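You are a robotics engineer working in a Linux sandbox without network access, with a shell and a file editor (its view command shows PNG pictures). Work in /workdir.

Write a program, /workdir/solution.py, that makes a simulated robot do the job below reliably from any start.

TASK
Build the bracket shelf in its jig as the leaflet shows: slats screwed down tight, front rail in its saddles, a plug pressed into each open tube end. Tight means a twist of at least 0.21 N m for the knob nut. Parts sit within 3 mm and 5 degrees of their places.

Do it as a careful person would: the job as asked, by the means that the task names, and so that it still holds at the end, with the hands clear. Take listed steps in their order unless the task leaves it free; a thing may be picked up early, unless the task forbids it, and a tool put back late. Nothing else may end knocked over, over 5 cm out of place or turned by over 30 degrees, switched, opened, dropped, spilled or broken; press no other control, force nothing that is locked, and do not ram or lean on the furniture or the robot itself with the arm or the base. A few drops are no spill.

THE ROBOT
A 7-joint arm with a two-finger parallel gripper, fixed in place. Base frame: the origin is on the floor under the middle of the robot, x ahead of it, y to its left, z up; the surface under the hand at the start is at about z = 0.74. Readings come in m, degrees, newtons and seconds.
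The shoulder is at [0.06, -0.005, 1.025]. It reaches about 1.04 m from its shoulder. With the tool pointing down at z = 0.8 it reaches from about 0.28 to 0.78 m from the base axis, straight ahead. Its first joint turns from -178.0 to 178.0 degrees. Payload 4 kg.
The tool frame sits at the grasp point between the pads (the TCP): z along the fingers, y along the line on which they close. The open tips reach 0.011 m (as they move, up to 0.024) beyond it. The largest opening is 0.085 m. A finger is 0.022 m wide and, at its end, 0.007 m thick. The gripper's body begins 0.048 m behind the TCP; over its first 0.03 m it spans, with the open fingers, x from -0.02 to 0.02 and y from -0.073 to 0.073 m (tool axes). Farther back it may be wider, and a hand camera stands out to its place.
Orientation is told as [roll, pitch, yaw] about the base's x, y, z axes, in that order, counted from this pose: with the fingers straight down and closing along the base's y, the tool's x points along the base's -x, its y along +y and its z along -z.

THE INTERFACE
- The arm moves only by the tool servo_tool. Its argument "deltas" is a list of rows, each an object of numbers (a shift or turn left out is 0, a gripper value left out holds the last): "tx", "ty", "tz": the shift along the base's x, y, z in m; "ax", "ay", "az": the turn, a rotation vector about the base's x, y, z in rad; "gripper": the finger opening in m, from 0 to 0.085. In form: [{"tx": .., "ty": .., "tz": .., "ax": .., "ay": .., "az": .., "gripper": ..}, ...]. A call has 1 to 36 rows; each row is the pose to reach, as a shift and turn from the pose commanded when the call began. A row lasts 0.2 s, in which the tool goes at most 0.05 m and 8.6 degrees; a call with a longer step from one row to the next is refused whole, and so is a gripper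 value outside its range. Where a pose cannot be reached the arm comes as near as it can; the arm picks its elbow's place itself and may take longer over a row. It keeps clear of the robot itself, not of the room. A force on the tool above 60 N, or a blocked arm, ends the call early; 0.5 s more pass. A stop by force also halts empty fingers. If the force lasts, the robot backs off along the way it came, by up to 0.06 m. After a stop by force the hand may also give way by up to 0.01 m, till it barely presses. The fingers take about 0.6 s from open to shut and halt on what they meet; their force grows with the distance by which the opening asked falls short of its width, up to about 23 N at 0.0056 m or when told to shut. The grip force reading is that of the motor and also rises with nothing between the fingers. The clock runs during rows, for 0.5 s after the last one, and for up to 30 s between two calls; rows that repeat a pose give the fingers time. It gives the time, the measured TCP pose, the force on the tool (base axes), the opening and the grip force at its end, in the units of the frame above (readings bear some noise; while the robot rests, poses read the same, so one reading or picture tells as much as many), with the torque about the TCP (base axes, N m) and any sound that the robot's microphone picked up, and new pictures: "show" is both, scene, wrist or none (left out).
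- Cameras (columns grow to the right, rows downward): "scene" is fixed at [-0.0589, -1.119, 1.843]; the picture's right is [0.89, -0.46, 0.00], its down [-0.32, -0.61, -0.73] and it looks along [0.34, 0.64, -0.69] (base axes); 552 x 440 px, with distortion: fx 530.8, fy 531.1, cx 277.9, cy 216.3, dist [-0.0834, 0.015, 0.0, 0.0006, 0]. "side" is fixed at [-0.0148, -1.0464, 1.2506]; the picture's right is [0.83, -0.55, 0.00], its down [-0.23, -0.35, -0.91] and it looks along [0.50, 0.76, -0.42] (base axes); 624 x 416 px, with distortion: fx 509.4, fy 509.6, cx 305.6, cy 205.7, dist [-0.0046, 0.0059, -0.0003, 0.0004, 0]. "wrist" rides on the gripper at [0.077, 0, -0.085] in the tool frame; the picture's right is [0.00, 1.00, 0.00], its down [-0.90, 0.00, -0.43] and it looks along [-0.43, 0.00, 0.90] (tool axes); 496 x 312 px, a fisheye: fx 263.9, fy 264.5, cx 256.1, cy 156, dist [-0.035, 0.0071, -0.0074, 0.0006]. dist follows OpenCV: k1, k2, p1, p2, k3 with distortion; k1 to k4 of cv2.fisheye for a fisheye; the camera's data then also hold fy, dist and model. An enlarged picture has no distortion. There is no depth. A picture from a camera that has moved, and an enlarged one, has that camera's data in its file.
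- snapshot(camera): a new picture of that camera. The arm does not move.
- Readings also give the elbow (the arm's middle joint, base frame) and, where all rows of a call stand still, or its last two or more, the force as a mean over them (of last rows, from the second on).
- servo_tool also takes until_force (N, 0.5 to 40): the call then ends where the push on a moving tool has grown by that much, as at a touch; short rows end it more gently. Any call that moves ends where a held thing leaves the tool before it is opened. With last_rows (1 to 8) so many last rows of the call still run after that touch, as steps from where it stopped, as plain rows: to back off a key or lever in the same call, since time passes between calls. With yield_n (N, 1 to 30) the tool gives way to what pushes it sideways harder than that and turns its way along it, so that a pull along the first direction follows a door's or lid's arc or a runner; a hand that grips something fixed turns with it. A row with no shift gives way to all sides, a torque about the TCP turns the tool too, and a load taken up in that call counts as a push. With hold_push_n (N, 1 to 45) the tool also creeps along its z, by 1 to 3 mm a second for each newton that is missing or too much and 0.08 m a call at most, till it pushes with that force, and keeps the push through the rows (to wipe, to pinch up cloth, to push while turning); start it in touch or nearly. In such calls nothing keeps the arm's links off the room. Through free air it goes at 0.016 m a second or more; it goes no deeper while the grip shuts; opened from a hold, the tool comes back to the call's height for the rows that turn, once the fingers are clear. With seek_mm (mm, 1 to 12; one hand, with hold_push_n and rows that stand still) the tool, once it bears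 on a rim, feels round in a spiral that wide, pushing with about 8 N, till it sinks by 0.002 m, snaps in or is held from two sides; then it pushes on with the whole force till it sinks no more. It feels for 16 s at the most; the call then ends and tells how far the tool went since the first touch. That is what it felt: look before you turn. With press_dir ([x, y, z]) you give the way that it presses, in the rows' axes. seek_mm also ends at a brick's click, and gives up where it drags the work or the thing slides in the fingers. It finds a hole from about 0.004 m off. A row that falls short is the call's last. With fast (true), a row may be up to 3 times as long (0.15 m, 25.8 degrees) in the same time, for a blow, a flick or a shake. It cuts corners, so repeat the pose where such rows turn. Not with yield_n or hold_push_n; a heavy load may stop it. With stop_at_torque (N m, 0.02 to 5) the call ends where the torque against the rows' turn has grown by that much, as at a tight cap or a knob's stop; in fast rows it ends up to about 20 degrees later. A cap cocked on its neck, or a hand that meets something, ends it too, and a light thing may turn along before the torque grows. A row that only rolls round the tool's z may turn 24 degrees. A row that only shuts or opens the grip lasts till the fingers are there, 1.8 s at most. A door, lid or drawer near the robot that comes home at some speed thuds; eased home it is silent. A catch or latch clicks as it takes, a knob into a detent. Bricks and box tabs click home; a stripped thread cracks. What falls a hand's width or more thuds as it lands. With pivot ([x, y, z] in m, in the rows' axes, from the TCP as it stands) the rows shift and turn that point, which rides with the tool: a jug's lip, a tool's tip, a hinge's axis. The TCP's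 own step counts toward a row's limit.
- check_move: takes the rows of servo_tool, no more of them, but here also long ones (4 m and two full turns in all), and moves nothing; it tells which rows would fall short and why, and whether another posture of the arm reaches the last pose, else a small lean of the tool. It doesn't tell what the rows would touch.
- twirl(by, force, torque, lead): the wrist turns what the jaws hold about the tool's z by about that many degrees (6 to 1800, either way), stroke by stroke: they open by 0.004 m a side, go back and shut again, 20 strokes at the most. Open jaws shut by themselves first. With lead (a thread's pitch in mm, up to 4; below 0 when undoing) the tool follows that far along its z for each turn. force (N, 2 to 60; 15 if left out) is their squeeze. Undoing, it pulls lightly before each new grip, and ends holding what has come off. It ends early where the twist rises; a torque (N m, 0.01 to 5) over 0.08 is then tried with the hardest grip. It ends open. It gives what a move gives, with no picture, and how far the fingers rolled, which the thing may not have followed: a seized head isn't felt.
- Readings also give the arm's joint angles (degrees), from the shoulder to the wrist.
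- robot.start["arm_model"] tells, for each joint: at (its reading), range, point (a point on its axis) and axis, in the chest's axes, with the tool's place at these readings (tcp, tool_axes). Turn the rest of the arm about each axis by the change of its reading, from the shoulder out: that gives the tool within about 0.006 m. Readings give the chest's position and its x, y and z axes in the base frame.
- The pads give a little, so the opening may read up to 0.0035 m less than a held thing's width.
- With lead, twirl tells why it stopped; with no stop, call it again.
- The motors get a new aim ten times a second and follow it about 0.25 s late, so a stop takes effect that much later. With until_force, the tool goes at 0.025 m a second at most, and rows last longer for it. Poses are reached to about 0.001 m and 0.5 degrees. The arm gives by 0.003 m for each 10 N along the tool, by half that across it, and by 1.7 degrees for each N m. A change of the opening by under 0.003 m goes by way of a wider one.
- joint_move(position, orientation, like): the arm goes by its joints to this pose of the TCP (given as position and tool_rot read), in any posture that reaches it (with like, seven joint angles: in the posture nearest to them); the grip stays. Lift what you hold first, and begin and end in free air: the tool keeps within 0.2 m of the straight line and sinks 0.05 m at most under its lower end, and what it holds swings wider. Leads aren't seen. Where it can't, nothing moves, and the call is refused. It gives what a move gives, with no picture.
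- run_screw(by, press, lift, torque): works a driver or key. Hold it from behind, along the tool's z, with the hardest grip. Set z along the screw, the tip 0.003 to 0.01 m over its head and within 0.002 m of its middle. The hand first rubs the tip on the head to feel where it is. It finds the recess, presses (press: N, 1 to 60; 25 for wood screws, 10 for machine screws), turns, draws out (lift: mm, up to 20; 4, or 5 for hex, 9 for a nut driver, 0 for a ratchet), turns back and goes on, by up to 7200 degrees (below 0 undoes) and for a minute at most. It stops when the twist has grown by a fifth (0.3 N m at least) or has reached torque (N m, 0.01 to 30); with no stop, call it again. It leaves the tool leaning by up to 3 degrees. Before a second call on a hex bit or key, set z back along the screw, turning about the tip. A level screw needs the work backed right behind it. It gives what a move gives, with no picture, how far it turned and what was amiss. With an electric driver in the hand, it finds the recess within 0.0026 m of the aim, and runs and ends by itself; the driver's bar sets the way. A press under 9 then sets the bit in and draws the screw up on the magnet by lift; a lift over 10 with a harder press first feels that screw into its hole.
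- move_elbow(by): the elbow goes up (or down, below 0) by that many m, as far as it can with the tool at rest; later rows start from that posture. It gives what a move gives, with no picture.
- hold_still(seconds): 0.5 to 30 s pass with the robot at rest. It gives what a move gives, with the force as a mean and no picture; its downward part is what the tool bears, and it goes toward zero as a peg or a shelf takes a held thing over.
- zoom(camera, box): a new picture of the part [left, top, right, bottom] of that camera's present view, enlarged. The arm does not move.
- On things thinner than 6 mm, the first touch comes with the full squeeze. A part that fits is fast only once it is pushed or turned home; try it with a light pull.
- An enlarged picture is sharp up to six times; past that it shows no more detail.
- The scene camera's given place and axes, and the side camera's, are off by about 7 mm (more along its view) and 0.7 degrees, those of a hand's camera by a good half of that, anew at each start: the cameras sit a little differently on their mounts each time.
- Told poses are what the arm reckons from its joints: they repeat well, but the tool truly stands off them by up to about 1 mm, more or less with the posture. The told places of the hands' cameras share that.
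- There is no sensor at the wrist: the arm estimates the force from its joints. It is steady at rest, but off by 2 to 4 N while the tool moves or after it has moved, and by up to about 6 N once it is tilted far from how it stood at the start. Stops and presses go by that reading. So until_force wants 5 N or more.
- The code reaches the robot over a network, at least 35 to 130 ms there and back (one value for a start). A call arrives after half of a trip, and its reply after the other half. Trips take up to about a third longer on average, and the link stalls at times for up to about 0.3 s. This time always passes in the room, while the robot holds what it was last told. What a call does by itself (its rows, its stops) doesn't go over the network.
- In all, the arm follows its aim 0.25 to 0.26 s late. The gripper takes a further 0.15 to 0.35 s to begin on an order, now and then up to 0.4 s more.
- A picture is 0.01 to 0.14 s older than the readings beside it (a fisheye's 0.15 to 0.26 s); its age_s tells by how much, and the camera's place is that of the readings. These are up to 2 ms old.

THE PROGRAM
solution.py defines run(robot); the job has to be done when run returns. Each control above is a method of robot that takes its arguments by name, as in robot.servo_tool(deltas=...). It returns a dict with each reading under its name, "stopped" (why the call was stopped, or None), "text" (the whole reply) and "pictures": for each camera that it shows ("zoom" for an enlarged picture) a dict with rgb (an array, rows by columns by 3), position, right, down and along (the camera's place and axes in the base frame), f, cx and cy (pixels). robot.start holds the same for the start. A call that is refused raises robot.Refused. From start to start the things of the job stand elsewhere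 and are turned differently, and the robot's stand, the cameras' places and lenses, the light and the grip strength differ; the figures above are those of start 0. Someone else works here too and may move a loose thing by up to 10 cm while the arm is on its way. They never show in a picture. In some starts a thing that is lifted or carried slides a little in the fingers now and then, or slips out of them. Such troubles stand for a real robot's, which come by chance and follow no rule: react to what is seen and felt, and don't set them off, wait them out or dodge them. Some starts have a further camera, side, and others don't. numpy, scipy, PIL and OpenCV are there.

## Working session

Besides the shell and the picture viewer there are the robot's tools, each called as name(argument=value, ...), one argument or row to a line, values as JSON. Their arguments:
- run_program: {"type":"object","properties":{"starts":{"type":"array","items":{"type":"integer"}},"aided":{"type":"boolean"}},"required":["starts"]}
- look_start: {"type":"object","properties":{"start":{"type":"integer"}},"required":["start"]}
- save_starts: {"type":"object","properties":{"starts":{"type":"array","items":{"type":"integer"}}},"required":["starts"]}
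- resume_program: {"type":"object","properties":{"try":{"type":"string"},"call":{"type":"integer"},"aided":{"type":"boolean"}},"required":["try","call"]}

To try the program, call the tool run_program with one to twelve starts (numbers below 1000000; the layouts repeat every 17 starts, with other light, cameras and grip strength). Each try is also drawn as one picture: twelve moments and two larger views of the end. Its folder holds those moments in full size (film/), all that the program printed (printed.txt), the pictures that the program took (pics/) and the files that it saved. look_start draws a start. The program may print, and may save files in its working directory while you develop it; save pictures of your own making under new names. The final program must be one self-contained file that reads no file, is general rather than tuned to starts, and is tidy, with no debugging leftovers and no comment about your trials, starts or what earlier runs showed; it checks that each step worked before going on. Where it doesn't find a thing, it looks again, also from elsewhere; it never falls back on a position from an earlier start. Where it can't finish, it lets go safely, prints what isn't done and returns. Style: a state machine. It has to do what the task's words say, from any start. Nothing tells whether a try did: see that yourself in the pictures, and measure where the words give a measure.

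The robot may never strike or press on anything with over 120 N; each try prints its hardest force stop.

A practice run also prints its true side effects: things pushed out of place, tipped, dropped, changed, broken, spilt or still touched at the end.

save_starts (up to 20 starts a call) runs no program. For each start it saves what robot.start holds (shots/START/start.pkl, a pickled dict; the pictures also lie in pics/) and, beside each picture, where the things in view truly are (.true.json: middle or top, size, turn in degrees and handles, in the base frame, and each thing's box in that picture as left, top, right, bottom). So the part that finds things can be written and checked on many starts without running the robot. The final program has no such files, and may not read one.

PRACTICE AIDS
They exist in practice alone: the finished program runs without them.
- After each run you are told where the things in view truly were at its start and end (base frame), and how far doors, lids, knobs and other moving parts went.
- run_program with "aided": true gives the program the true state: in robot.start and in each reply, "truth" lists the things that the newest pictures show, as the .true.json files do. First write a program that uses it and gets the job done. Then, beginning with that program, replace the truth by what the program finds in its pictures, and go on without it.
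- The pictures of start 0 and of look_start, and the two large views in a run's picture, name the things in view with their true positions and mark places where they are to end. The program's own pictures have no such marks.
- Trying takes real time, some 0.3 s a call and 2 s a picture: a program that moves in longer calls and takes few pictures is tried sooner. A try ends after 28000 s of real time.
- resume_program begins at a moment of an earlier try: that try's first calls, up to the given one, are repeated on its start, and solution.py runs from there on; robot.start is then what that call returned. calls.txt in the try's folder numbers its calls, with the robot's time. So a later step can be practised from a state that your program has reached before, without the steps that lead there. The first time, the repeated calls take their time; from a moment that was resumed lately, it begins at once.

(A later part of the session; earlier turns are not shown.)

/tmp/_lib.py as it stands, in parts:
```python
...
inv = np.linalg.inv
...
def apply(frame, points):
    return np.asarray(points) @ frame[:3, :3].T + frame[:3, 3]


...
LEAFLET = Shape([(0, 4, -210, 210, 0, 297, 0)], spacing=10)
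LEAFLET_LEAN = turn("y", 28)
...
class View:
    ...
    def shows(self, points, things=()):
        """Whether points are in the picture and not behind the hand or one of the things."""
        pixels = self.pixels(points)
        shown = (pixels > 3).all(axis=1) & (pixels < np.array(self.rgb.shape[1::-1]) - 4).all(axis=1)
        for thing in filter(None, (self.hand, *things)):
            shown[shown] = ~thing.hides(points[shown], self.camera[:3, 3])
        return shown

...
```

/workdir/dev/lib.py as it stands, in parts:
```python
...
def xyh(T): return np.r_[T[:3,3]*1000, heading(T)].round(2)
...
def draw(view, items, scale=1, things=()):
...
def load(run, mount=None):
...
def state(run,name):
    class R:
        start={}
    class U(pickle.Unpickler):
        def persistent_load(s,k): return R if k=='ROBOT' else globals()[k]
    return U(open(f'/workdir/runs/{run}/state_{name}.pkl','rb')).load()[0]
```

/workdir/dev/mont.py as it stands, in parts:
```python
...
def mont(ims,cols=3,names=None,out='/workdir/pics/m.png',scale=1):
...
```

```bash
cd /workdir; cat src/i_machine.py src/e_motion.py; cat dev/lib.py dev/dbg.py dev/full.py dev/drop.py dev/fast.py
```

```text
# ---------------------------------------------------------------- the state machine

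State = enum.Enum("State", "ORIENT PREPARE CHOOSE FETCH REARRANGE FIT SECURE CHECK RECOVER SEARCH INSPECT FINISH END")


class Job:
    """Each state is a method that gives the next state; a setback leads to RECOVER."""

    TRIES = 10      # for each step

    def __init__(self, robot):
        self.arm = Arm(robot)
        self.bench = Bench(self.arm)
        self.finder = Finder(self.bench)
        self.hand = Hand(self.finder)
        self.steps = leaflet(self.hand)
        self.step, self.oriented = self.steps[0], False

    def run(self, state=State.ORIENT):
        while state is not State.END:
            try:
                state = getattr(self, state.name.lower())()
            except Setback as setback:
                print(f"{self.step.name}: {setback}")
                state = self.try_again(State.RECOVER if self.oriented else State.ORIENT)

    def try_again(self, state):
        self.step.tries += 1
        return state if self.step.tries < self.TRIES else State.FINISH

    def orient(self):
        """Finds the jig and everything on the bench; each new try looks from elsewhere."""
        arm, tries = self.arm, self.step.tries
        cameras = sorted(arm.robot.start["pictures"])
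        camera = cameras[tries % len(cameras)]
        if tries:
            arm.line(shift(y=0.12 * (-1) ** tries) @ arm.aim)
        self.finder.spot_jig(arm.call("snapshot", camera=camera)["pictures"][camera])
        self.finder.survey()
        self.oriented = True
        return State.SEARCH if any(map(self.bench.missing, LAID_OUT)) else State.PREPARE

    def prepare(self):
        """Moves the small parts that the rest of the shelf would hang over."""
        bench, hand = self.bench, self.hand
        shelf = [Thing(step.kind.shape, step.seat) for step in self.steps if not step.done and not step.kind.small]
        for part in bench.loose(KNOBS) + bench.loose(PLUGS):
            above = part.middle + np.arange(0, 0.25, 0.01)[:, None] * UP
            if any(thing.distance(above).min() < 0.06 and thing.middle[2] > part.middle[2] + 0.05 for thing in shelf):
                if hand.pick(part, HANDY[part.kind]):
                    hand.put_down(*shelf)
                else:
                    hand.make_way(part, *shelf)
        return State.CHOOSE

    def choose(self):
        """Takes the first step that is not done, and a part for it."""
        self.step = step = next((step for step in self.steps if not step.done), self.steps[-1])
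        if step.done:
            return State.INSPECT
        parts = self.bench.loose(step.kind)
        if not parts:
            raise Setback(f"no {step.kind.name} is in sight")
        step.part = min(parts, key=lambda part: (not step.at_seat(part.place), step.preference(part)))
        step.caught &= step.at_seat(step.part.place)
        return State.SECURE if step.caught else State.FETCH

    def fetch(self):
        return State.FIT if self.step.fetch() else State.REARRANGE

    def rearrange(self):
        """Makes way for a part that cannot be taken as it lies."""
        if not self.hand.make_way(self.step.part):
            raise Setback(f"the {self.step.kind.name} cannot be reached")
        return self.try_again(State.CHOOSE)

    def fit(self):
        self.step.fit()
        return State.SECURE

    def secure(self):
        self.step.secure()
        return State.CHECK

    def check(self):
        step = self.step
        if not step.check():
            raise Setback(f"the {step.kind.name} is not seen at its place")
        step.done, step.part.loose = True, False
        return State.CHOOSE

    def recover(self):
        self.free_hand()
        return State.SEARCH

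    def search(self):
        """Brings what is known of the bench up to date."""
        base = self.step.base
        if base and base.done:
            base.secure()
            if not base.check():
                base.reopen()
        self.finder.search()
        return State.PREPARE

    def inspect(self):
        """Looks whether the rail, which nothing holds down, has stayed in its saddles."""
        if not self.step.base.check():
            raise Setback("the rail has left its saddles")
        return State.FINISH

    def finish(self):
        """Leaves the hand empty and clear of the work, and says what is not done."""
        arm = self.arm
        with contextlib.suppress(Setback):
            if self.oriented:
                self.free_hand()
        with contextlib.suppress(Setback):
            if arm.held:
                arm.feel(raised(arm.aim, -0.4), 6)
                self.hand.release()
        for step in self.steps:
            if not step.done:
                print(f"not done: {step.name}")
        return State.END

    def free_hand(self):
        arm = self.arm
        self.hand.clear(self.step.away(arm.tool @ inv(arm.grasp)) if arm.held else UP)


def run(robot):
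    Job(robot).run()
# ---------------------------------------------------------------- moving

class Arm:
    """The robot's controls in terms of poses; keeps track of the pose commanded and of what is held."""

    def __init__(self, robot):
        self.robot, self.planner = robot, Planner(robot.start)
        self.reading = robot.start
        self.aim = self.tool
        self.held = self.grasp = None       # the thing in the fingers, and the tool's pose in its frame
        self.lens, self.mount_error = robot.start["pictures"]["wrist"], np.eye(4)
        self.camera_offsets, self.heard, self.shut = [], "", False

    @property
    def tool(self):
        turned = Rotation.from_euler("xyz", self.reading["tool_rot"], degrees=True).as_matrix()
        return pose(self.reading["position"], turned) @ LEVEL_READING

    @property
    def joints(self):
        return np.array(self.reading["joint angles"])

    @property
    def opening(self):
        return self.reading["gripper_width"]

    def balls(self, opening=None):
        """The balls that fill the hand and what it holds."""
        balls = hand_balls(self.opening if opening is None else opening)
        if self.held is None:
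            return balls
        load = apply(inv(self.grasp), self.held.shape.points(0.025))
        return np.vstack([balls, np.c_[load, np.zeros(len(load))]])

    def call(self, control, **arguments):
        try:
            reply = getattr(self.robot, control)(**arguments)
        except self.robot.Refused as refusal:
            raise Refusal(f"{control} was refused: {refusal}") from None
        if "position" in reply:
            self.reading = reply
        self.heard += " ".join(line for line in reply["text"].splitlines() if line.startswith("heard"))
        if self.held and (self.opening < 0.008 or "left the tool" in (reply.get("stopped") or "")):
            name, self.held, self.aim = self.held.kind.name, None, self.tool
            raise Setback(f"the {name} slipped out of the fingers")
        return reply

    def follow(self, poses, **options):
        """Sends poses as rows; tells whether the tool went all the way."""
        opening = options.pop("opening", None)
        for first in range(0, len(poses), 36):
            part = poses[first:first + 36]
            rows = [dict(zip(("tx", "ty", "tz", "ax", "ay", "az"),
                             np.r_[tool[:3, 3] - self.aim[:3, 3], rotation_between(self.aim, tool)].tolist()))
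                    for tool in part]
            if opening is not None:
                rows = [dict(row, gripper=float(opening)) for row in rows]
            reply = self.call("servo_tool", deltas=rows, **options)
            if reply["stopped"] or "short" in reply["text"]:
                self.aim = self.tool
                return False
            self.aim = part[-1]
        return True

    def line(self, goal, step=0.025, rest=0):
        """Goes straight to a pose through free air."""
        if not self.follow(between(self.aim, goal, step, 6) + [goal] * rest):
            raise Setback(f"a move ended early: {self.reading['stopped'] or 'out of reach'}")

    def settle(self, goal):
        """Goes to a pose and takes out what the arm falls short of it."""
        self.line(goal, step=0.01, rest=1)
        distance, angle = apart(self.tool, goal)
        if distance > MM or angle > 0.4:
            self.aim = self.tool
            self.line(goal, rest=1)

    def feel(self, goal, force, step=0.005):
        """Goes straight towards a pose until it meets that force; tells whether it did."""
        return not self.follow(between(self.aim, goal, step, 3), until_force=force)

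    def short_of(self, goal, way):
        """How far the tool stands before a pose, along a direction."""
        return (goal[:3, 3] - self.tool[:3, 3]) @ way

    def open_to(self, opening):
        self.shut = opening == 0
        self.follow([self.aim], opening=opening)

    def swing(self, tool, joints):
        """Goes by the joints to a pose and posture."""
        angles = Rotation.from_matrix((tool @ LEVEL_READING)[:3, :3]).as_euler("xyz", degrees=True)
        reply = self.call("joint_move", position=tool[:3, 3].tolist(), orientation=angles.tolist(), like=joints.tolist())
        self.aim = self.tool if reply["stopped"] else tool
        if reply["stopped"]:
            raise Setback(f"a journey ended early: {reply['stopped']}")

    def travel(self, goal, joints, things, risk):
        """Goes around the things to a pose and posture; tells whether there was a way."""
        for refusals in range(4):
            routes = self.planner.routes(self.joints, joints, self.balls(), things, risk if self.held else None)
            route = next(itertools.islice(routes, refusals, None), None)
            if route is None:
                break
            legs = [leg for start, end in zip([self.joints, *route], route)
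                    for leg in np.linspace(start, end, int(np.abs(end - start).max() / 75) + 2)[1:]]
            with contextlib.suppress(Refusal):
                for leg in legs:
                    self.swing(goal if leg is legs[-1] else self.planner.kinematics.forward(leg)[0][0], leg)
                return True
        return False

    def look(self, points=None):
        """A view from the hand: enlarged to take in some points, or else the whole picture."""
        self.follow([self.aim])
        if points is None:
            picture = self.call("snapshot", camera="wrist")["pictures"]["wrist"]
        else:
            whole = View(self.lens, self.tool @ MOUNT @ self.mount_error)
            pixels, size = whole.pixels(np.asarray(points)), np.array(whole.rgb.shape[1::-1])
            half = np.minimum(max(np.ptp(pixels, axis=0).max() / 2 + 8, 42), size / 2 - 1)
            middle = np.clip((pixels.min(axis=0) + pixels.max(axis=0)) / 2, half, size - half)
            box = np.r_[middle - half, middle + half].round().astype(int).tolist()
            picture = self.call("zoom", camera="wrist", box=box)["pictures"]["zoom"]
        camera = camera_place(picture)
        self.camera_offsets.append(camera[:3, 3] - (self.tool @ MOUNT)[:3, 3])
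        camera = pose(-np.median(self.camera_offsets, axis=0)) @ camera
        self.aim = camera @ inv(MOUNT)
        return View(picture, camera @ self.mount_error, Thing(hand_shape(self.opening + 2 * MM), self.aim))


def camera_place(picture):
    axes = np.array([picture["right"], picture["down"], picture["along"]]).T
    return pose(picture["position"], Rotation.from_matrix(axes).as_matrix())


def viewpoint(target, distance, yaw, lean=0.0):
    """The tool's pose that has the camera look at a point (in target's frame) from above, its top towards yaw."""
    return target @ turn("z", yaw) @ turn("y", lean) @ shift(z=distance) @ turn("z", -90) @ DOWN @ inv(MOUNT)


import glob, pickle, json, time, sys
src = "".join(open(f).read() for f in sorted(glob.glob('/workdir/src/[a-z]_*.py')))
open('/tmp/_lib.py','w').write(src)
exec(compile(src, '/tmp/_lib.py', 'exec'))
np.set_printoptions(precision=4, suppress=True, linewidth=170)
sys.path.insert(0,'/workdir/dev')
from mont import mont
def start(k): return pickle.load(open(f'/workdir/shots/{k}/start.pkl','rb'))
def truth(k):
    seen=[]
    for f in glob.glob(f'/workdir/shots/{k}/pics/*.true.json'):
        for t in json.load(open(f))['things']:
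            if not any(s['name']==t['name'] and s['centre']==t['centre'] for s in seen): seen.append(t)
    return seen
def xyh(T): return np.r_[T[:3,3]*1000, heading(T)].round(2)
def six(T): return np.r_[T[:3,3]*1000, np.degrees(Rotation.from_matrix(T[:3,:3]).as_rotvec())].round(2)
def draw(view, items, scale=1, things=()):
    im=np.ascontiguousarray(view.picture['rgb'])
    if scale!=1: im=cv2.resize(im,None,fx=scale,fy=scale,interpolation=cv2.INTER_CUBIC)
    else: im=im.copy()
    for shape,place in items:
        m=Match(view,shape,place,0.001,np.zeros(3),things)
        if m.count:
            for u in ((view.pixels(apply(place,m.points))+0.5)*scale-0.5).round().astype(int):
                if 0<=u[0]<im.shape[1] and 0<=u[1]<im.shape[0]: im[u[1],u[0]]=(0,255,0)
    return im
def load(run, mount=None):
    S=pickle.load(open(f'/workdir/runs/{run}/shots.pkl','rb')); V=[]
    for s in S:
        if 'tool' in s:
            cam=s['camera'] if mount is None else s['camera']@inv(s['mount'])@mount
            v=View(s['picture'],cam,Thing(hand_shape(s['opening']+0.002),s['tool'])); v.tool=s['tool']; v.opening=s['opening']
        else: v=View(s['picture'],s['camera'])
        v.name=s['name']; V.append(v)
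    return V
def coarse(run):
    l=[l for l in open(f'/workdir/runs/{run}/printed.txt') if l.startswith('coarse')][0]
    a=[float(x) for x in l.split('[')[1].split(']')[0].split()]
    return shift(*np.array(a[:3])*MM)@turn('z',a[3])
def edge_report(items, shape, reach=2.5, tone=np.zeros(3), least=8):
    """items: (view, place). Prints per straight edge the median outward miss in mm."""
    groups={}
    for vi,(view,place) in enumerate(items):
        m=Match(view,shape,place,reach*MM,tone,())
        if m.count<5: continue
        from scipy.spatial import cKDTree
        e=shape.edges[m.index]
        d=norm(view.camera[:3,3]-apply(place,m.points),axis=1)
        miss=-m.misses(place)/view.focal[0]*d*1000
        for row,x,c,imp in zip(e,miss,m.clear,m.importance):
            if c<0.8 or imp<0.9: continue
            ax=np.abs(np.cross(row[3:6],row[6:9]))
            key=tuple('-' if ax[i]>0.99 else f'{row[i]*1000:.1f}' for i in range(3)) if ax.max()>0.99 and np.abs(row[3:9]).sum()<2.01 else ('round',f'{row[0]*100:.0f}' if abs(row[0])>0.03 else '',f'{row[2]*1000:.0f}')
            groups.setdefault(key+('hole' if row[10] else '',),{}).setdefault(vi,[]).append(x)
    for k,g in sorted(groups.items()):
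        if sum(map(len,g.values()))>=least: print(' '.join(f'{x:>7}' for x in k),' '.join(f'{vi}:{np.median(v):+.2f}' for vi,v in g.items() if len(v)>1))
def state(run,name):
    class R:
        start={}
    class U(pickle.Unpickler):
        def persistent_load(s,k): return R if k=='ROBOT' else globals()[k]
    return U(open(f'/workdir/runs/{run}/state_{name}.pkl','rb')).load()[0]

import pickle, time
np.set_printoptions(precision=4, suppress=True, linewidth=170)
SHOTS = []
LOG=open('log.txt','a',buffering=1)
def log(*a): print(*a,file=LOG)
def xyh(T): return np.r_[T[:3,3]*1000, heading(T)].round(2)
def six(T): return np.r_[T[:3,3]*1000, np.degrees(Rotation.from_matrix(T[:3,:3]).as_rotvec())].round(2)
def tail(r): return ' | '.join(l[:200] for l in r['text'].split('\n') if l.strip() and (':' not in l[:16] or any(k in l for k in ('stop','press','sound','heard'))) and not l.startswith('joints allow'))
_look = Arm.look
def _rec(self, *a, **k):
    v = _look(self, *a, **k)
    SHOTS.append(dict(name=f"{len(SHOTS)}", rgb=v.picture['rgb'], f=v.picture['f'], picture={k_:x for k_,x in v.picture.items()}, camera=v.camera.copy(), mount=self.mount_error.copy(), tool=self.aim.copy(), opening=self.opening, t=self.reading['t'], call=NCALL[0]))
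    return v
Arm.look = _rec
_call = Arm.call
NCALL=[0]
VERBOSE=[True]
def _logged(self, control, **k):
    r = _call(self, control, **k); NCALL[0]+=1
    if VERBOSE[0] and 'position' in r:
        opts={a:b for a,b in k.items() if a not in('deltas','position','orientation','like')}
        log(f"  [{NCALL[0]}] {control[:5]} {len(k.get('deltas',[])) or ''} {opts or ''} t={r['t']} p={np.round(np.array(r['position'])*1000,1).tolist()} F={r['ft_force']} w={r['gripper_width']*1000:.1f}".replace(', ',' '), tail(r))
    return r
Arm.call = _logged
def save(): pickle.dump(SHOTS, open('shots.pkl','wb'))
SCENE_CAMS={}
def peek(arm, name, pt, half=40, cam='side'):
    if cam not in SCENE_CAMS: SCENE_CAMS[cam]=arm.robot.snapshot(camera=cam)['pictures'][cam]; NCALL[0]+=1
    p=SCENE_CAMS[cam]; u=View(p,camera_place(p)).pixels(np.array([pt]))[0]
    u=np.clip(u,[half,half*0.7],np.array(p['rgb'].shape[1::-1])-[half,half*0.7])
    z=arm.robot.zoom(camera=cam,box=[int(u[0]-half),int(u[1]-half*0.7),int(u[0]+half),int(u[1]+half*0.7)])['pictures']['zoom']; NCALL[0]+=1
    SHOTS.append(dict(name=f"{len(SHOTS)}{name}", rgb=z['rgb'], f=z['f'], picture=z, camera=camera_place(z), call=NCALL[0]))
import io, base64, zlib
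def _names():
    return {id(v):k for k,v in globals().items() if isinstance(v,(type,Shape,Kind,Grip)) or callable(v) and getattr(v,'__globals__',None) is globals()}
def snap(job,name):
    names=_names(); robot=job.arm.robot
    class P(pickle.Pickler):
        def persistent_id(s,o):
            return 'ROBOT' if o is robot else names.get(id(o))
    f=io.BytesIO(); job.arm.reading={k:v for k,v in job.arm.reading.items() if k!='pictures'}
    job.arm.lens=dict(job.arm.lens,rgb=job.arm.lens['rgb']*0); P(f).dump((job,NCALL[0]))
    open(f'state_{name}.pkl','wb').write(f.getvalue()); log('STATE',name,'call',NCALL[0],'t',job.arm.reading['t'])
def restore(robot):
    class U(pickle.Unpickler):
        def persistent_load(s,k): return robot if k=='ROBOT' else globals()[k]
    jobs=[U(io.BytesIO(zlib.decompress(base64.b64decode(s)))).load() for s in STATE]
    job,NCALL[0]=min(jobs,key=lambda j:abs(j[0].arm.reading['t']-robot.start.get('t',0))+100*norm(np.array(j[0].arm.reading['position'])-robot.start.get('position',0)))
    return job
_fit=fit_edges
def fit_edges(views,shape,place,doubt,*a,**k):
    r=_fit(views,shape,place,doubt,*a,**k)
    if VERBOSE[0] and len(views)==1:
        ax=k.get('axes'); ax=place if ax is None else ax
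        log('  fit',_names().get(id(shape)),six(inv(ax)@r[0]@inv(place)@ax),round(r[1],2))
        if SHOTS: SHOTS[-1].setdefault('fits',[]).append((_names().get(id(shape)),r[0],place))
    return r
_offset=Step.offset
def _j(self,views,*a):
    r=_offset(self,views,*a); log('  offset',self.name,(r*1000).round(1)); return r
Step.offset=_j
_share=Finder.colour_share
def _s(self,part,views):
    r=_share(self,part,views); log('  share',part.kind.name,len(views),round(r,2)); return r
Finder.colour_share=_s
_ident=Finder.identify
def _i(self,part):
    a=part.middle; n=len(SHOTS); r=_ident(self,part); log('  IDENTIFY',part.kind.name,r,'from',(a*1000).round(),'to',(part.middle*1000).round(),'up',part.place[2,:3].round(2),'shots',n,len(SHOTS))
    for s in SHOTS[n:]: s.setdefault('fits',[]).append((_names().get(id(part.shape)),part.place,None))
    return r
Finder.identify=_i

_choose=Job.choose; _recover=Job.recover
NS=[0]
def _c(self):
    k=sum(s.done for s in self.steps); NS[0]+=1; snap(self,f'{k}c{NCALL[0]}'); save(); log('== next',k,'cpu',round(time.process_time()),'wall',round(time.time()-T0)); return _choose(self)
def _r(self):
    print('  (call',NCALL[0],'t',self.arm.reading['t'],')'); log('== RECOVER')
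    snap(self,f'r{NCALL[0]}'); save()
    peek(self.arm,'s',self.bench.jig.middle,150,'scene')
    if STOP[0] or self.step.tries>MAXT[0]: return State.FINISH
    return _recover(self)
Job.choose=_c; Job.recover=_r
_pd=Hand.put_down
def _p(s,*a):
    p=s.arm.held; o=s.origin; J=inv(s.bench.jig.place); sl=slant(o@s.arm.grasp); _pd(s,*a)
    (log if p.kind is PLUGS and sl>45 else print)('  put',p.kind.name,xyh(J@o)[:3].round(),'->',xyh(J@p.place)[:3].round(),'slant',round(sl),'call',NCALL[0])
Hand.put_down=_p
T0=time.time(); STOP=[False]; MAXT=[3]
def run(robot):
    try:
        if 'STATE' in globals(): restore(robot).run(State[BEGIN])
        else: Job(robot).run()
    finally:
        save(); print('end: calls',NCALL[0],'cpu',round(time.process_time()),'wall',round(time.time()-T0))

# practice only: let go of a part at a random point of its carry
RNG=np.random.default_rng(int(time.time()*1e6)%1000003)
ODDS={'bracket':0.15,'plug':0.3,'slat':0.6,'knob':0.35,'rail':0.7}
DROPPED=set(); JOB=[None]
_travel=Arm.travel
def _t(self,goal,joints,things,risk):
    key=JOB[0].step.name
    if not self.held or key in DROPPED or RNG.random()>ODDS[self.held.kind.name]: return _travel(self,goal,joints,things,risk)
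    route=next(self.planner.routes(self.joints,joints,self.balls(),things,risk),None)
    if route is None: return False
    path=np.vstack([np.linspace(a,b,int(np.abs(b-a).max())+2) for a,b in zip([self.joints,*route],route)])
    if len(path)<20: return _travel(self,goal,joints,things,risk)
    i=int(RNG.uniform(0.03,1)*(len(path)-8)); q=path[i]; tools=self.planner.kinematics.forward(path[i:i+9:2])[0]
    if not _travel(self,tools[0],q,things,risk): return False
    DROPPED.add(key); J=inv(JOB[0].bench.jig.place)
    print('DROP',self.held.kind.name,'for',key,'at',((J@tools[2])[:3,3]*1000).round(),'share',round(i/len(path),2),'call',NCALL[0])
    held=self.held; self.held=None
    self.follow([t for a,b in zip([self.aim,*tools[1:]],tools[1:]) for t in between(a,b,0.04,7)],opening=min(self.opening+0.03,0.085)); self.open_to(0); self.held=held
    self.follow([self.aim])
Arm.travel=_t
_run=Job.run
def _jr(self,*a): JOB[0]=self; return _run(self,*a)
Job.run=_jr
def _r2(self):
    print('  (call',NCALL[0],'t',self.arm.reading['t'],')'); log('== RECOVER')
    snap(self,f'r{NCALL[0]}'); save()
    if self.step.tries>3:
        print('GIVE UP',self.step.name)
        if not self.step.kind.small: return State.FINISH
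        self.free_hand(); self.step.done=True; k=self.step.kind; p=self.step.part
        if p in self.bench.parts: p.loose=False
        return State.CHOOSE
    r=_recover(self); peek(self.arm,'s',self.bench.jig.middle,200,'scene'); return r
Job.recover=_r2
_hunt=Finder.hunt
def _h(self,kind,views):
    old=list(self.bench.parts); _hunt(self,kind,views); J=inv(self.bench.jig.place)
    print('  hunt',kind.name,[((J@pose(p.middle))[:3,3]*1000).round().tolist()+(J@p.place)[2,:3].round(1).tolist() for p in self.bench.parts if p not in old])
Finder.hunt=_h
_drag=Hand.drag
def _d(s,p):
    a=p.middle; r=_drag(s,p); print('  drag',p.kind.name,r,((p.middle-a)*1000).round(),'slant',round(slant(s.arm.aim)),'call',NCALL[0]); return r
Hand.drag=_d

def _sec(self): self.hand.release(back=0.04)
ScrewKnob.secure=_sec
ScrewKnob.check=lambda self: True
```

```bash
cd /workdir; sed -n 1,230p src/c_arm.py | grep -v '^\s*$' | sed -n 1,200p
```

```text
# ---------------------------------------------------------------- the arm's geometry
UPPER_ARM, FOREARM, HAND = 0.4208, 0.3143, 0.3095
DOWN = turn("x", 180)               # fingers down, camera towards +x
LEVEL_READING = turn("y", 180)      # the tool when its orientation reads zero
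MOUNT = pose((0.077, 0, -0.085), np.array([[0, 1, 0], [-0.9026, 0, -0.4305], [-0.4305, 0, 0.9026]]).T)
def slant(tool):
    """By how many degrees the fingers are turned away from straight down."""
    return np.degrees(np.arccos(np.clip(-tool[2, 2], -1, 1)))
def fingertip(opening):
    """How far the fingertips reach beyond the TCP."""
    return np.sqrt(0.05715 ** 2 - (opening / 2 - 0.0065) ** 2) - 0.0334
def hand_shape(opening):
    """Fingers, linkage and palm in the tool's frame."""
    side, tip = opening / 2 / MM, fingertip(opening) / MM
    halves = [(-11, 11, side, side + 7, tip - 38, tip, 0), (-9, 9, side + 7, side + 14, tip - 44, tip - 6, 0),
              (-15, 15, side, side + 30, tip - 56, tip - 38, 0), (-20, 20, side, 62 + side / 4, -48, tip - 60, 0),
              (-20, 20, 0, 62 + side / 4, -95, -48, 0)]
    return Shape([box for half in halves for box in mirrored(half)], spacing=200)
def pad_edges(opening):
    """The far edge and the tip of each finger's pad, as the hand camera sees them."""
    tip = fingertip(opening) / MM
    outline = np.r_[np.c_[np.full(28, -11), np.linspace(tip - 33, tip - 6, 28)], np.c_[np.linspace(-6, 6, 20), np.full(20, tip)]]
    normals = np.repeat([[-1, 0], [0, 1]], [28, 20], axis=0)
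    return Shape([(-20, 20, -60, 60, -95, -60, 0)],
                 [rim(shift(y=side * opening / 2) @ turn("x", side * 90), outline * [1, side], normals * [1, side], hole=False)
                  for side in (1, -1)], box_edges=False)
def hand_balls(opening):
    """Balls (x, y, z, radius) that fill the whole hand with its camera and wrist."""
    fingers = hand_shape(opening).points(0.014)
    balls = [(0, 0, z, 38) for z in range(-125, -260, -18)] + [(0, 0, -280, 44), (0, 0, -310, 50)]
    balls += [(x, y, -100, 18) for x in (-16, 16) for y in (-16, 16)]
    balls += [(-44, y, z, 14) for y in (-9, 9) for z in (-92, -110)]
    balls += [(82, y, -100, 18) for y in (-6, 6)] + [(55, 0, -112, 10)]
    balls += [(58, y, -150, 21) for y in (-30, -10, 10, 30)]
    return np.vstack([np.c_[fingers, np.zeros(len(fingers))], np.array(balls) * MM])
def _rotations(axis, angles):
    return Rotation.from_rotvec(np.outer(angles, np.eye(3)["xyz".index(axis)])).as_matrix()
class Kinematics:
    """Joint angles (degrees) and poses of the tool, each from the other."""
    FLIP = np.diag([-1.0, -1.0, 1.0])
    SWIVELS = np.radians(np.arange(-90, 91, 6.0))[:, None]
    def __init__(self, start):
        model = start["arm_model"]
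        chest = pose(start["chest position"], np.array(start["chest axes"]).T)
        self.points = apply(chest, model["point"])
        self.axes = np.array(model["axis"]) @ chest[:3, :3].T
        self.axes /= norm(self.axes, axis=1)[:, None]
        self.readings, self.limits = np.array(model["at"]), np.array(model["range"])
        self.tool = chest @ pose(model["tcp"], Rotation.from_matrix(np.array(model["tool_axes"]).T).as_matrix())
        self.shoulder = np.r_[self.points[0, :2], self.points[1, 2]]
    def forward(self, joints):
        """The tool's poses and the elbow's places for rows of joint angles."""
        changes = np.radians(np.atleast_2d(joints) - self.readings)
        frames = [np.tile(np.eye(4), (len(changes), 1, 1))]
        for point, axis, change in zip(self.points, self.axes, changes.T):
            step = frames[0].copy()
            step[:, :3, :3] = Rotation.from_rotvec(np.outer(change, axis)).as_matrix()
            step[:, :3, 3] = point - step[:, :3, :3] @ point
            frames.append(frames[-1] @ step)
        return frames[-1] @ self.tool, (frames[3] @ np.r_[self.points[3], 1])[:, :3]
    def refine(self, joints, tool):
        """The joint angles nearest to the given ones that reach a pose exactly."""
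        for _ in range(4):
            tools, _ = self.forward(joints + np.vstack([np.zeros(7), 0.1 * np.eye(7)]))
            misses = np.array([np.r_[tool[:3, 3] - t[:3, 3], 0.3 * rotation_between(t, tool)] for t in tools])
            slope = (misses[0] - misses[1:]).T / 0.1
            joints = joints + slope.T @ np.linalg.solve(slope @ slope.T + 2e-8 * np.eye(6), misses[0])
        return joints
    def postures(self, tool):
        """Joint angles that about reach a pose, for each swivel of the elbow and either bend of the wrist."""
        line = tool[:3, 3] - HAND * tool[:3, 2] - self.shoulder
        reach = norm(line)
        if not 0.2 < reach < UPPER_ARM + FOREARM - 0.006:
            return None
        ahead = line / reach
        side = np.cross(ahead, [0, 0, 1]) / np.hypot(*ahead[:2])
        lift = np.arccos((UPPER_ARM ** 2 + reach ** 2 - FOREARM ** 2) / (2 * UPPER_ARM * reach))
        out = np.cos(self.SWIVELS) * np.cross(side, ahead) + np.sin(self.SWIVELS) * side
        upper_way = np.cos(lift) * ahead + np.sin(lift) * out
        sense = np.where(upper_way[:, :2] @ ahead[:2] < 0, -1, 1)
        q1 = np.arctan2(sense * upper_way[:, 1], sense * upper_way[:, 0])
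        q2 = sense * np.arccos(upper_way[:, 2])
        upper = _rotations("z", q1) @ _rotations("y", q2)
        fore = np.einsum("nji,nj->ni", upper, (line - UPPER_ARM * upper_way) / FOREARM)
        q3, q4 = -np.arctan2(fore[:, 1], fore[:, 0]), np.arccos(np.clip(fore[:, 2], -1, 1))
        lower = upper @ _rotations("z", -q3) @ _rotations("y", q4)
        wrist = lower.transpose(0, 2, 1) @ tool[:3, :3] @ self.FLIP
        return np.degrees(np.vstack([
            np.c_[q1, q2, q3, q4, -np.arctan2(bend * wrist[:, 1, 2], bend * wrist[:, 0, 2]),
                  bend * np.arccos(np.clip(wrist[:, 2, 2], -1, 1)),
                  -np.arctan2(bend * wrist[:, 2, 1], -bend * wrist[:, 2, 0])] for bend in (1, -1)]))
    def margins(self, joints):
        return np.minimum(joints - self.limits[:, 0], self.limits[:, 1] - joints)
class Planner:
    """Chooses postures and ways that keep the arm and what it holds clear of the things about it."""
    TRAVEL_MARGIN, FAR = 0.02, 0.06
    FARTHEST_BACK = -16     # of the second joint: a pole stands behind the shoulder
    def __init__(self, start):
        self.kinematics = Kinematics(start)
        self.body = Thing(Shape([(-50, 50, -50, 50, -290, 60, 0), (-220, 110, -140, 140, -400, -270, 0)], spacing=500),
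                          pose(self.kinematics.shoulder))
        self.random = np.random.default_rng(0)
    @staticmethod
    def gaps(centres, radii, things):
        """For each row of balls, how near they come to the things, up to what counts as far."""
        gap, reach = np.full(len(centres), Planner.FAR), Planner.FAR + np.max(radii)
        lows, highs = centres.min(axis=1) - reach, centres.max(axis=1) + reach
        for thing in things:
            near = ((highs > thing.corners.min(axis=0)) & (lows < thing.corners.max(axis=0))).all(axis=1)
            if near.any():
                gap[near] = np.minimum(gap[near], (thing.distance(centres[near]) - radii).min(axis=1))
        return gap
    def hand_gap(self, tools, balls, things):
        """For each pose of the tool, how near the balls that ride with it come to the things."""
        tools = np.asarray(tools)
        centres = balls[:, :3] @ tools[:, :3, :3].transpose(0, 2, 1) + tools[:, None, :3, 3]
        return self.gaps(centres, balls[:, 3], [*things, self.body])
    def arm_gap(self, joints, balls, things):
        """For each posture, how near the arm's links come to the things, or the hand to the upper arm."""
        tools, elbows = self.kinematics.forward(joints)
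        shoulder, wrists = self.kinematics.shoulder, tools[:, :3, 3] - HAND * tools[:, :3, 2]
        share = np.linspace(0, 1, 9)[:, None]
        fore = elbows[:, None] + share * (wrists - elbows)[:, None]
        upper = shoulder + share * (elbows - shoulder)[:, None]
        riding = balls[balls[:, 2] > -0.2][::3]
        centres = riding[:, :3] @ tools[:, :3, :3].transpose(0, 2, 1) + tools[:, None, :3, 3]
        own = (norm(centres[:, :, None] - upper[:, None], axis=3).min(axis=2) - riding[:, 3] - 0.05).min(axis=1)
        return np.minimum(self.gaps(np.hstack([fore, upper]), 0.052, things), own)
    def posture(self, tools, near, balls, things):
        """The cost and the best posture at the first of some poses from which the arm can follow the rest."""
        options = [self.kinematics.postures(tool) for tool in tools]
        if any(option is None for option in options):
            return np.inf, None
        options = np.array(options)
        margins = self.kinematics.margins(options).min(axis=0)
        smooth = np.abs(np.diff(options, axis=0, prepend=options[:1]))[..., [1, 3, 5]].max(axis=(0, 2)) < 60
        smooth &= np.ptp(options[..., 6], axis=0) < 180
        swivel = np.abs(np.degrees(np.tile(self.kinematics.SWIVELS[:, 0], 2)))
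        costs = (np.clip(22 - margins, 0, None) ** 2).sum(axis=1) / 12 + 0.25 * swivel + 25 * (options[0, :, 5] < 0)
        costs += 0.15 * np.abs(options[0] - near).max(axis=1) + 0.3 * np.clip(np.abs(options[0, :, 4]) - 90, 0, None)
        costs[(margins.min(axis=1) < 4) | ~smooth] = np.inf
        for index in np.argsort(costs)[:12]:
            if np.isfinite(costs[index]) and self.arm_gap(options[:, index], balls, things).min() > self.TRAVEL_MARGIN:
                return costs[index], self.kinematics.refine(options[0, index], tools[0])
        return np.inf, None
    def can_follow(self, joints, tools, balls, things):
        """Whether the arm can follow some poses from a posture without changing it much."""
        path = np.array(list(itertools.accumulate(tools, self.kinematics.refine, initial=joints)))
        gaps = self.arm_gap(path, balls, things)
        return (all(self.kinematics.postures(tool) is not None for tool in tools) and self.kinematics.margins(path[-1]).min() > 0
                and gaps.min() > min(gaps[0] - MM, self.TRAVEL_MARGIN))
    def routes(self, start, goal, balls, things, risk):
        """Free ways between two postures, as postures to pass on straight lines of the joints.
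        risk tells for places of the tool how bad it would be to lose hold there; each way is bent to keep that low.
        """
        def gap(joints):
            tools, _ = self.kinematics.forward(joints)
            return np.minimum(self.hand_gap(tools, balls, things), self.arm_gap(joints, balls, things))
        start_gap, goal_gap = gap([start, goal])
        def free(first, second):
            line = np.linspace(first, second, int(np.abs(second - first).max() / 2) + 3)
            allowed = np.minimum(start_gap - 0.003 + 0.001 * np.abs(line - start).max(axis=1),
                                 goal_gap - 0.003 + 0.001 * np.abs(line - goal).max(axis=1))
            needed = np.minimum(allowed, self.TRAVEL_MARGIN)
            return all((gap(line[part]) >= needed[part]).all() for part in (slice(2, None, 6), slice(None)))
        def usable(vias):
            path = [start, *vias, goal]
            return (all(self.kinematics.margins(via).min() > 3 and via[1] > self.FARTHEST_BACK for via in vias)
                    and all(map(free, path, path[1:])))
        def exposure(vias):
            path = np.array([start, *vias, goal])
            places = self.kinematics.forward(np.linspace(path[:-1], path[1:], 8).reshape(-1, 7))[0][:, :3, 3]
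            return risk(places).reshape(8, -1).mean(axis=0) @ (np.abs(np.diff(path, axis=0)).max(axis=1) + 15)
        for vias in filter(usable, self._detours(start, goal)):
            for spread in np.geomspace(15, 2, 120 if risk else 0):
                bent = np.reshape(vias or [(start + goal) / 2], (-1, 7))
                bent = list(bent + self.random.normal(0, spread, bent.shape) * (self.random.random(bent.shape) < 0.4))
                if exposure(bent) < exposure(vias) and usable(bent):
                    vias = bent
            yield [*vias, goal]
    def _detours(self, start, goal):
        """Postures to try on the way: none, then with the arm raised ever higher, then at random."""
        raising = np.array([0, -1, 0, 0, 0, 0, 0])
        yield []
        for height in (8, 16, 26, 38):
            yield [(start + goal) / 2 + height * raising]
            yield [start + height * raising, goal + height * raising]
        for spread in np.linspace(5, 40, 300):
            yield [start + self.random.uniform(low, high, 7) * (goal - start) + self.random.normal(0.5 * spread * raising, spread / 2)
                   for low, high in ((0, 0.5), (0.5, 1))]
```

```bash
cd /workdir; grep -H -E "no longer|met something|shut to" runs/*/printed.txt | cut -c1-170 | awk -F: '{c[$1]++; if (c[$1]<=2) print}' | head -30; cat dev/fake.py | head -70
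```

```text
runs/017_start20/printed.txt:    raise Setback(f"the fingers met something beside the {part.kind.name}")
runs/017_start20/printed.txt:<run_path>.Setback: the fingers met something beside the bracket
runs/037_start10/printed.txt:plug in the rail's right end : the plug is no longer where it was seen 207
runs/037_start6/printed.txt:plug in the rail's right end : the plug is no longer where it was seen 193
runs/037_start7/printed.txt:front slat : the slat is no longer where it was seen 91
runs/037_start7/printed.txt:plug in the rail's right end : the plug is no longer where it was seen 153
runs/037_start8/printed.txt:front slat : the slat is no longer where it was seen 92
runs/040_start13/printed.txt:back left knob nut: the knob is no longer where it was seen
runs/040_start13/printed.txt:plug in the rail's left end: the plug is no longer where it was seen
runs/043_start53/printed.txt:right bracket: the fingers met something beside the bracket
runs/043_start54/printed.txt:plug in the left arm: the plug is no longer where it was seen
runs/044_start53/printed.txt:back slat: the fingers met something beside the slat
runs/044_start55/printed.txt:left bracket: the fingers met something beside the bracket
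runs/044_start55/printed.txt:left bracket: the fingers met something beside the bracket
exec(open('/workdir/dev/lib.py').read())
import inspect
JT=pickle.load(open('/workdir/dev/jigs_true.pkl','rb'))
def true_parts(k):
    J=shift(JT[k%17][0],JT[k%17][1],0.74)@turn('z',JT[k%17][2]); parts=[]
    T=[]
    for kk in (k%17,k%17+17):
        for t in truth(kk):
            if not any(s['name']==t['name'] and norm(np.array(s['centre'])-t['centre'])<0.01 for s in T): T.append(t)
    for t in T:
        c=np.array(t['centre']); n=t['name']
        if n=='shelf bracket':
            far=min((inv(J)@[*u['centre'],1])[1] for u in T if u['name']==n)>=(inv(J)@[*c,1])[1]-1e-9
            p=turn('z',JT[k%17][2]+5+180*far)@turn('x',-90); m=Thing(BRACKET,np.eye(4)).middle
            parts.append(Part(BRACKETS,pose(c)@p@pose(-m)))
        else:
            kind={'pine slat':SLATS,'front rail':RAILS,'knob nut':KNOBS,'tube plug':PLUGS}[n]
            parts.append(Part(kind,shift(c[0],c[1],0.76 if kind is PLUGS else 0.74)@turn('z',t['yaw'])))
    return J,parts
LAY=pickle.load(open('/workdir/dev/layouts.pkl','rb'))
class Fake:
    class Refused(Exception): pass
    def __init__(s,k):
        s.start=start(k); s.K=Kinematics(s.start); s.q=np.array(s.start['joint angles']); s.w=0.085; s.t=0
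        s.aim=s.K.forward(s.q)[0][0]; s.job=None; s.worst=[]; s.target=None
    def reading(s,stopped=None,text=''):
        return {'position':s.aim[:3,3].tolist(),'tool_rot':Rotation.from_matrix((s.aim@inv(LEVEL_READING))[:3,:3]).as_euler('xyz',degrees=True).tolist(),'joint angles':s.q.tolist(),'gripper_width':s.w,'stopped':stopped,'text':text,'t':s.t,'mean force':[0,0,0]}
    def watch(s,qs):
        b=s.job.bench; tools=s.K.forward(qs)[0]; balls=hand_balls(s.w)
        th=[t for t in b.things() if t.shape is not UNSEEN and not (isinstance(t,Part) and norm(t.distance(s.aim[None,:3,3]))<0.03 and s.w<0.056 and s.job.arm.shut)]
        g=min(b.planner.hand_gap(tools,balls,th).min(), b.planner.arm_gap(qs,balls,th).min())
        if g<-0.0003: s.worst.append((round(g*1000,1),s.job.step.name,[f.function for f in inspect.stack()[4:8]]))
    def servo_tool(s,deltas,**o):
        a=s.aim; qs=[]; text=''
        for r in deltas:
            v=np.array([r[k] for k in ('tx','ty','tz','ax','ay','az')])
            T=pose(a[:3,3]+v[:3],cv2.Rodrigues(v[3:])[0]@a[:3,:3]); q=s.K.refine(s.q,T); s.t+=0.2
            if s.K.margins(q).min()<2 and s.K.postures(T) is not None:
                P=s.K.postures(T); P=P[(s.K.margins(P).min(axis=1)>2)&(np.abs(P-s.q).max(axis=1)<25)]
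                if len(P): q=s.K.refine(P[np.abs(P-s.q).max(axis=1).argmin()],T); print('   (limit)',s.job.step.name)
            if apart(s.K.forward(q)[0][0],T)[0]>0.002 or s.K.margins(q).min()<-3: text='short'; break
            s.q,s.aim=q,T; qs.append(q)
            if 'gripper' in r: s.w=r['gripper'] if r['gripper'] else s.target
        s.t+=0.6
        if qs: s.watch(np.array(qs))
        return s.reading(None,text)
    def joint_move(s,position,orientation,like):
        T=pose(position,Rotation.from_euler('xyz',orientation,degrees=True).as_matrix())@LEVEL_READING
        q=s.K.refine(np.array(like),T); s.t+=0.75+np.abs(q-s.q).max()/20
        s.watch(np.linspace(s.q,q,20)); s.q,s.aim=q,T; return s.reading()
    def twirl(s,**k): s.w=0.037; return s.reading('torque asked for')
    def snapshot(s,camera): return {'pictures':{camera:None},'text':''}
def _survey(self):
    self.bench.place_jig(self.J); self.bench.tour(TOUR); self.bench.parts=self.true; b=self.bench
    b.fixtures+=[Thing(PEDESTAL,p.place) for p in b.loose(PLUGS) if abs(p.place[2,3]-0.76)<1e-6]
    b.fixtures.append(Thing(LEAFLET,self.J@self.leaf@LEAFLET_LEAN))
LEAF=shift(0.13,-0.33,0)
Finder.survey=_survey; Finder.spot_jig=lambda s,p:None
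Finder.confirm=lambda s,*a,**k:True
Finder.identify=lambda s,part:len(s.bench.close_ups(part))>=2 or print('   few close-ups') or True
def _search(s):
    n=len(s.bench.tour(TOUR+WIDER_TOUR))
    if n<14: print('   tour views',n)
Finder.search=_search
Hand.check_grasp=lambda s,v:None
Step.locate=lambda s,view,shape,place,doubt=0:place
Step.offset=lambda s,*a:np.zeros(3)
class V:
    def __init__(s,c): s.camera=c
Arm.look=lambda s,points=None:V(s.aim@MOUNT)
```

```bash
cd /workdir; cp -r src old/src_6; cat > /tmp/p1.py <<'E'
exec(open('/workdir/dev/lib.py').read())
job=state('044_start53','r297'); V=load('044_start53'); b=job.bench
L=[t for t in b.fixtures if t.shape is LEAFLET][0]
foot=L.place@inv(LEAFLET_LEAN); print(xyh(inv(b.jig.place)@foot))
ims=[]
for i in range(61,77):
    v=V[i]; p=apply(foot,[[0.08,0,0.05]])
    if v.shows(p)[0]:
        print(i, apply(inv(foot),v.camera[:3,3]).round(2))
        ims.append(draw(v,[(LEAFLET,L.place)],2))
mont(ims,2)
E
python3 /tmp/p1.py; cat dev/mont.py
```

```text
[ 160.69 -353.39    0.      2.36]
63 [-0.26 -0.05  0.41]
64 [-0.22  0.08  0.4 ]
66 [-0.39  0.24  0.4 ]
70 [-0.16  0.42  0.4 ]
72 [-0.01  0.46  0.45]
73 [-0.29  0.64  0.45]
75 [-0.31  0.09  0.45]
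76 [-0.15 -0.09  0.48]
import sys,pickle,cv2,numpy as np
def mont(ims,cols=3,names=None,out='/workdir/pics/m.png',scale=1):
    ims=[cv2.resize(i,None,fx=scale,fy=scale,interpolation=cv2.INTER_CUBIC if scale>1 else cv2.INTER_AREA) if scale!=1 else i.copy() for i in ims]
    h=max(i.shape[0] for i in ims); w=max(i.shape[1] for i in ims); rows=(len(ims)+cols-1)//cols
    W=np.zeros((rows*h,cols*w,3),np.uint8)
    for k,i in enumerate(ims):
        i=np.ascontiguousarray(i)
        if names: cv2.putText(i,names[k],(4,14),cv2.FONT_HERSHEY_SIMPLEX,0.5,(255,255,0),1)
        W[(k//cols)*h:(k//cols)*h+i.shape[0],(k%cols)*w:(k%cols)*w+i.shape[1]]=i
    cv2.imwrite(out,W[...,::-1])
if __name__=='__main__':
    S=pickle.load(open(sys.argv[1],'rb'))
    pre=sys.argv[2].split(',')
    S=[s for s in S if any(s['name'].startswith(p) for p in pre)]
    mont([s['rgb'] for s in S],int(sys.argv[3]) if len(sys.argv)>3 else 3,[s['name'] for s in S],scale=float(sys.argv[4]) if len(sys.argv)>4 else 1)
    print([(s['name'],s['rgb'].shape,s['f']) for s in S][:4])
```

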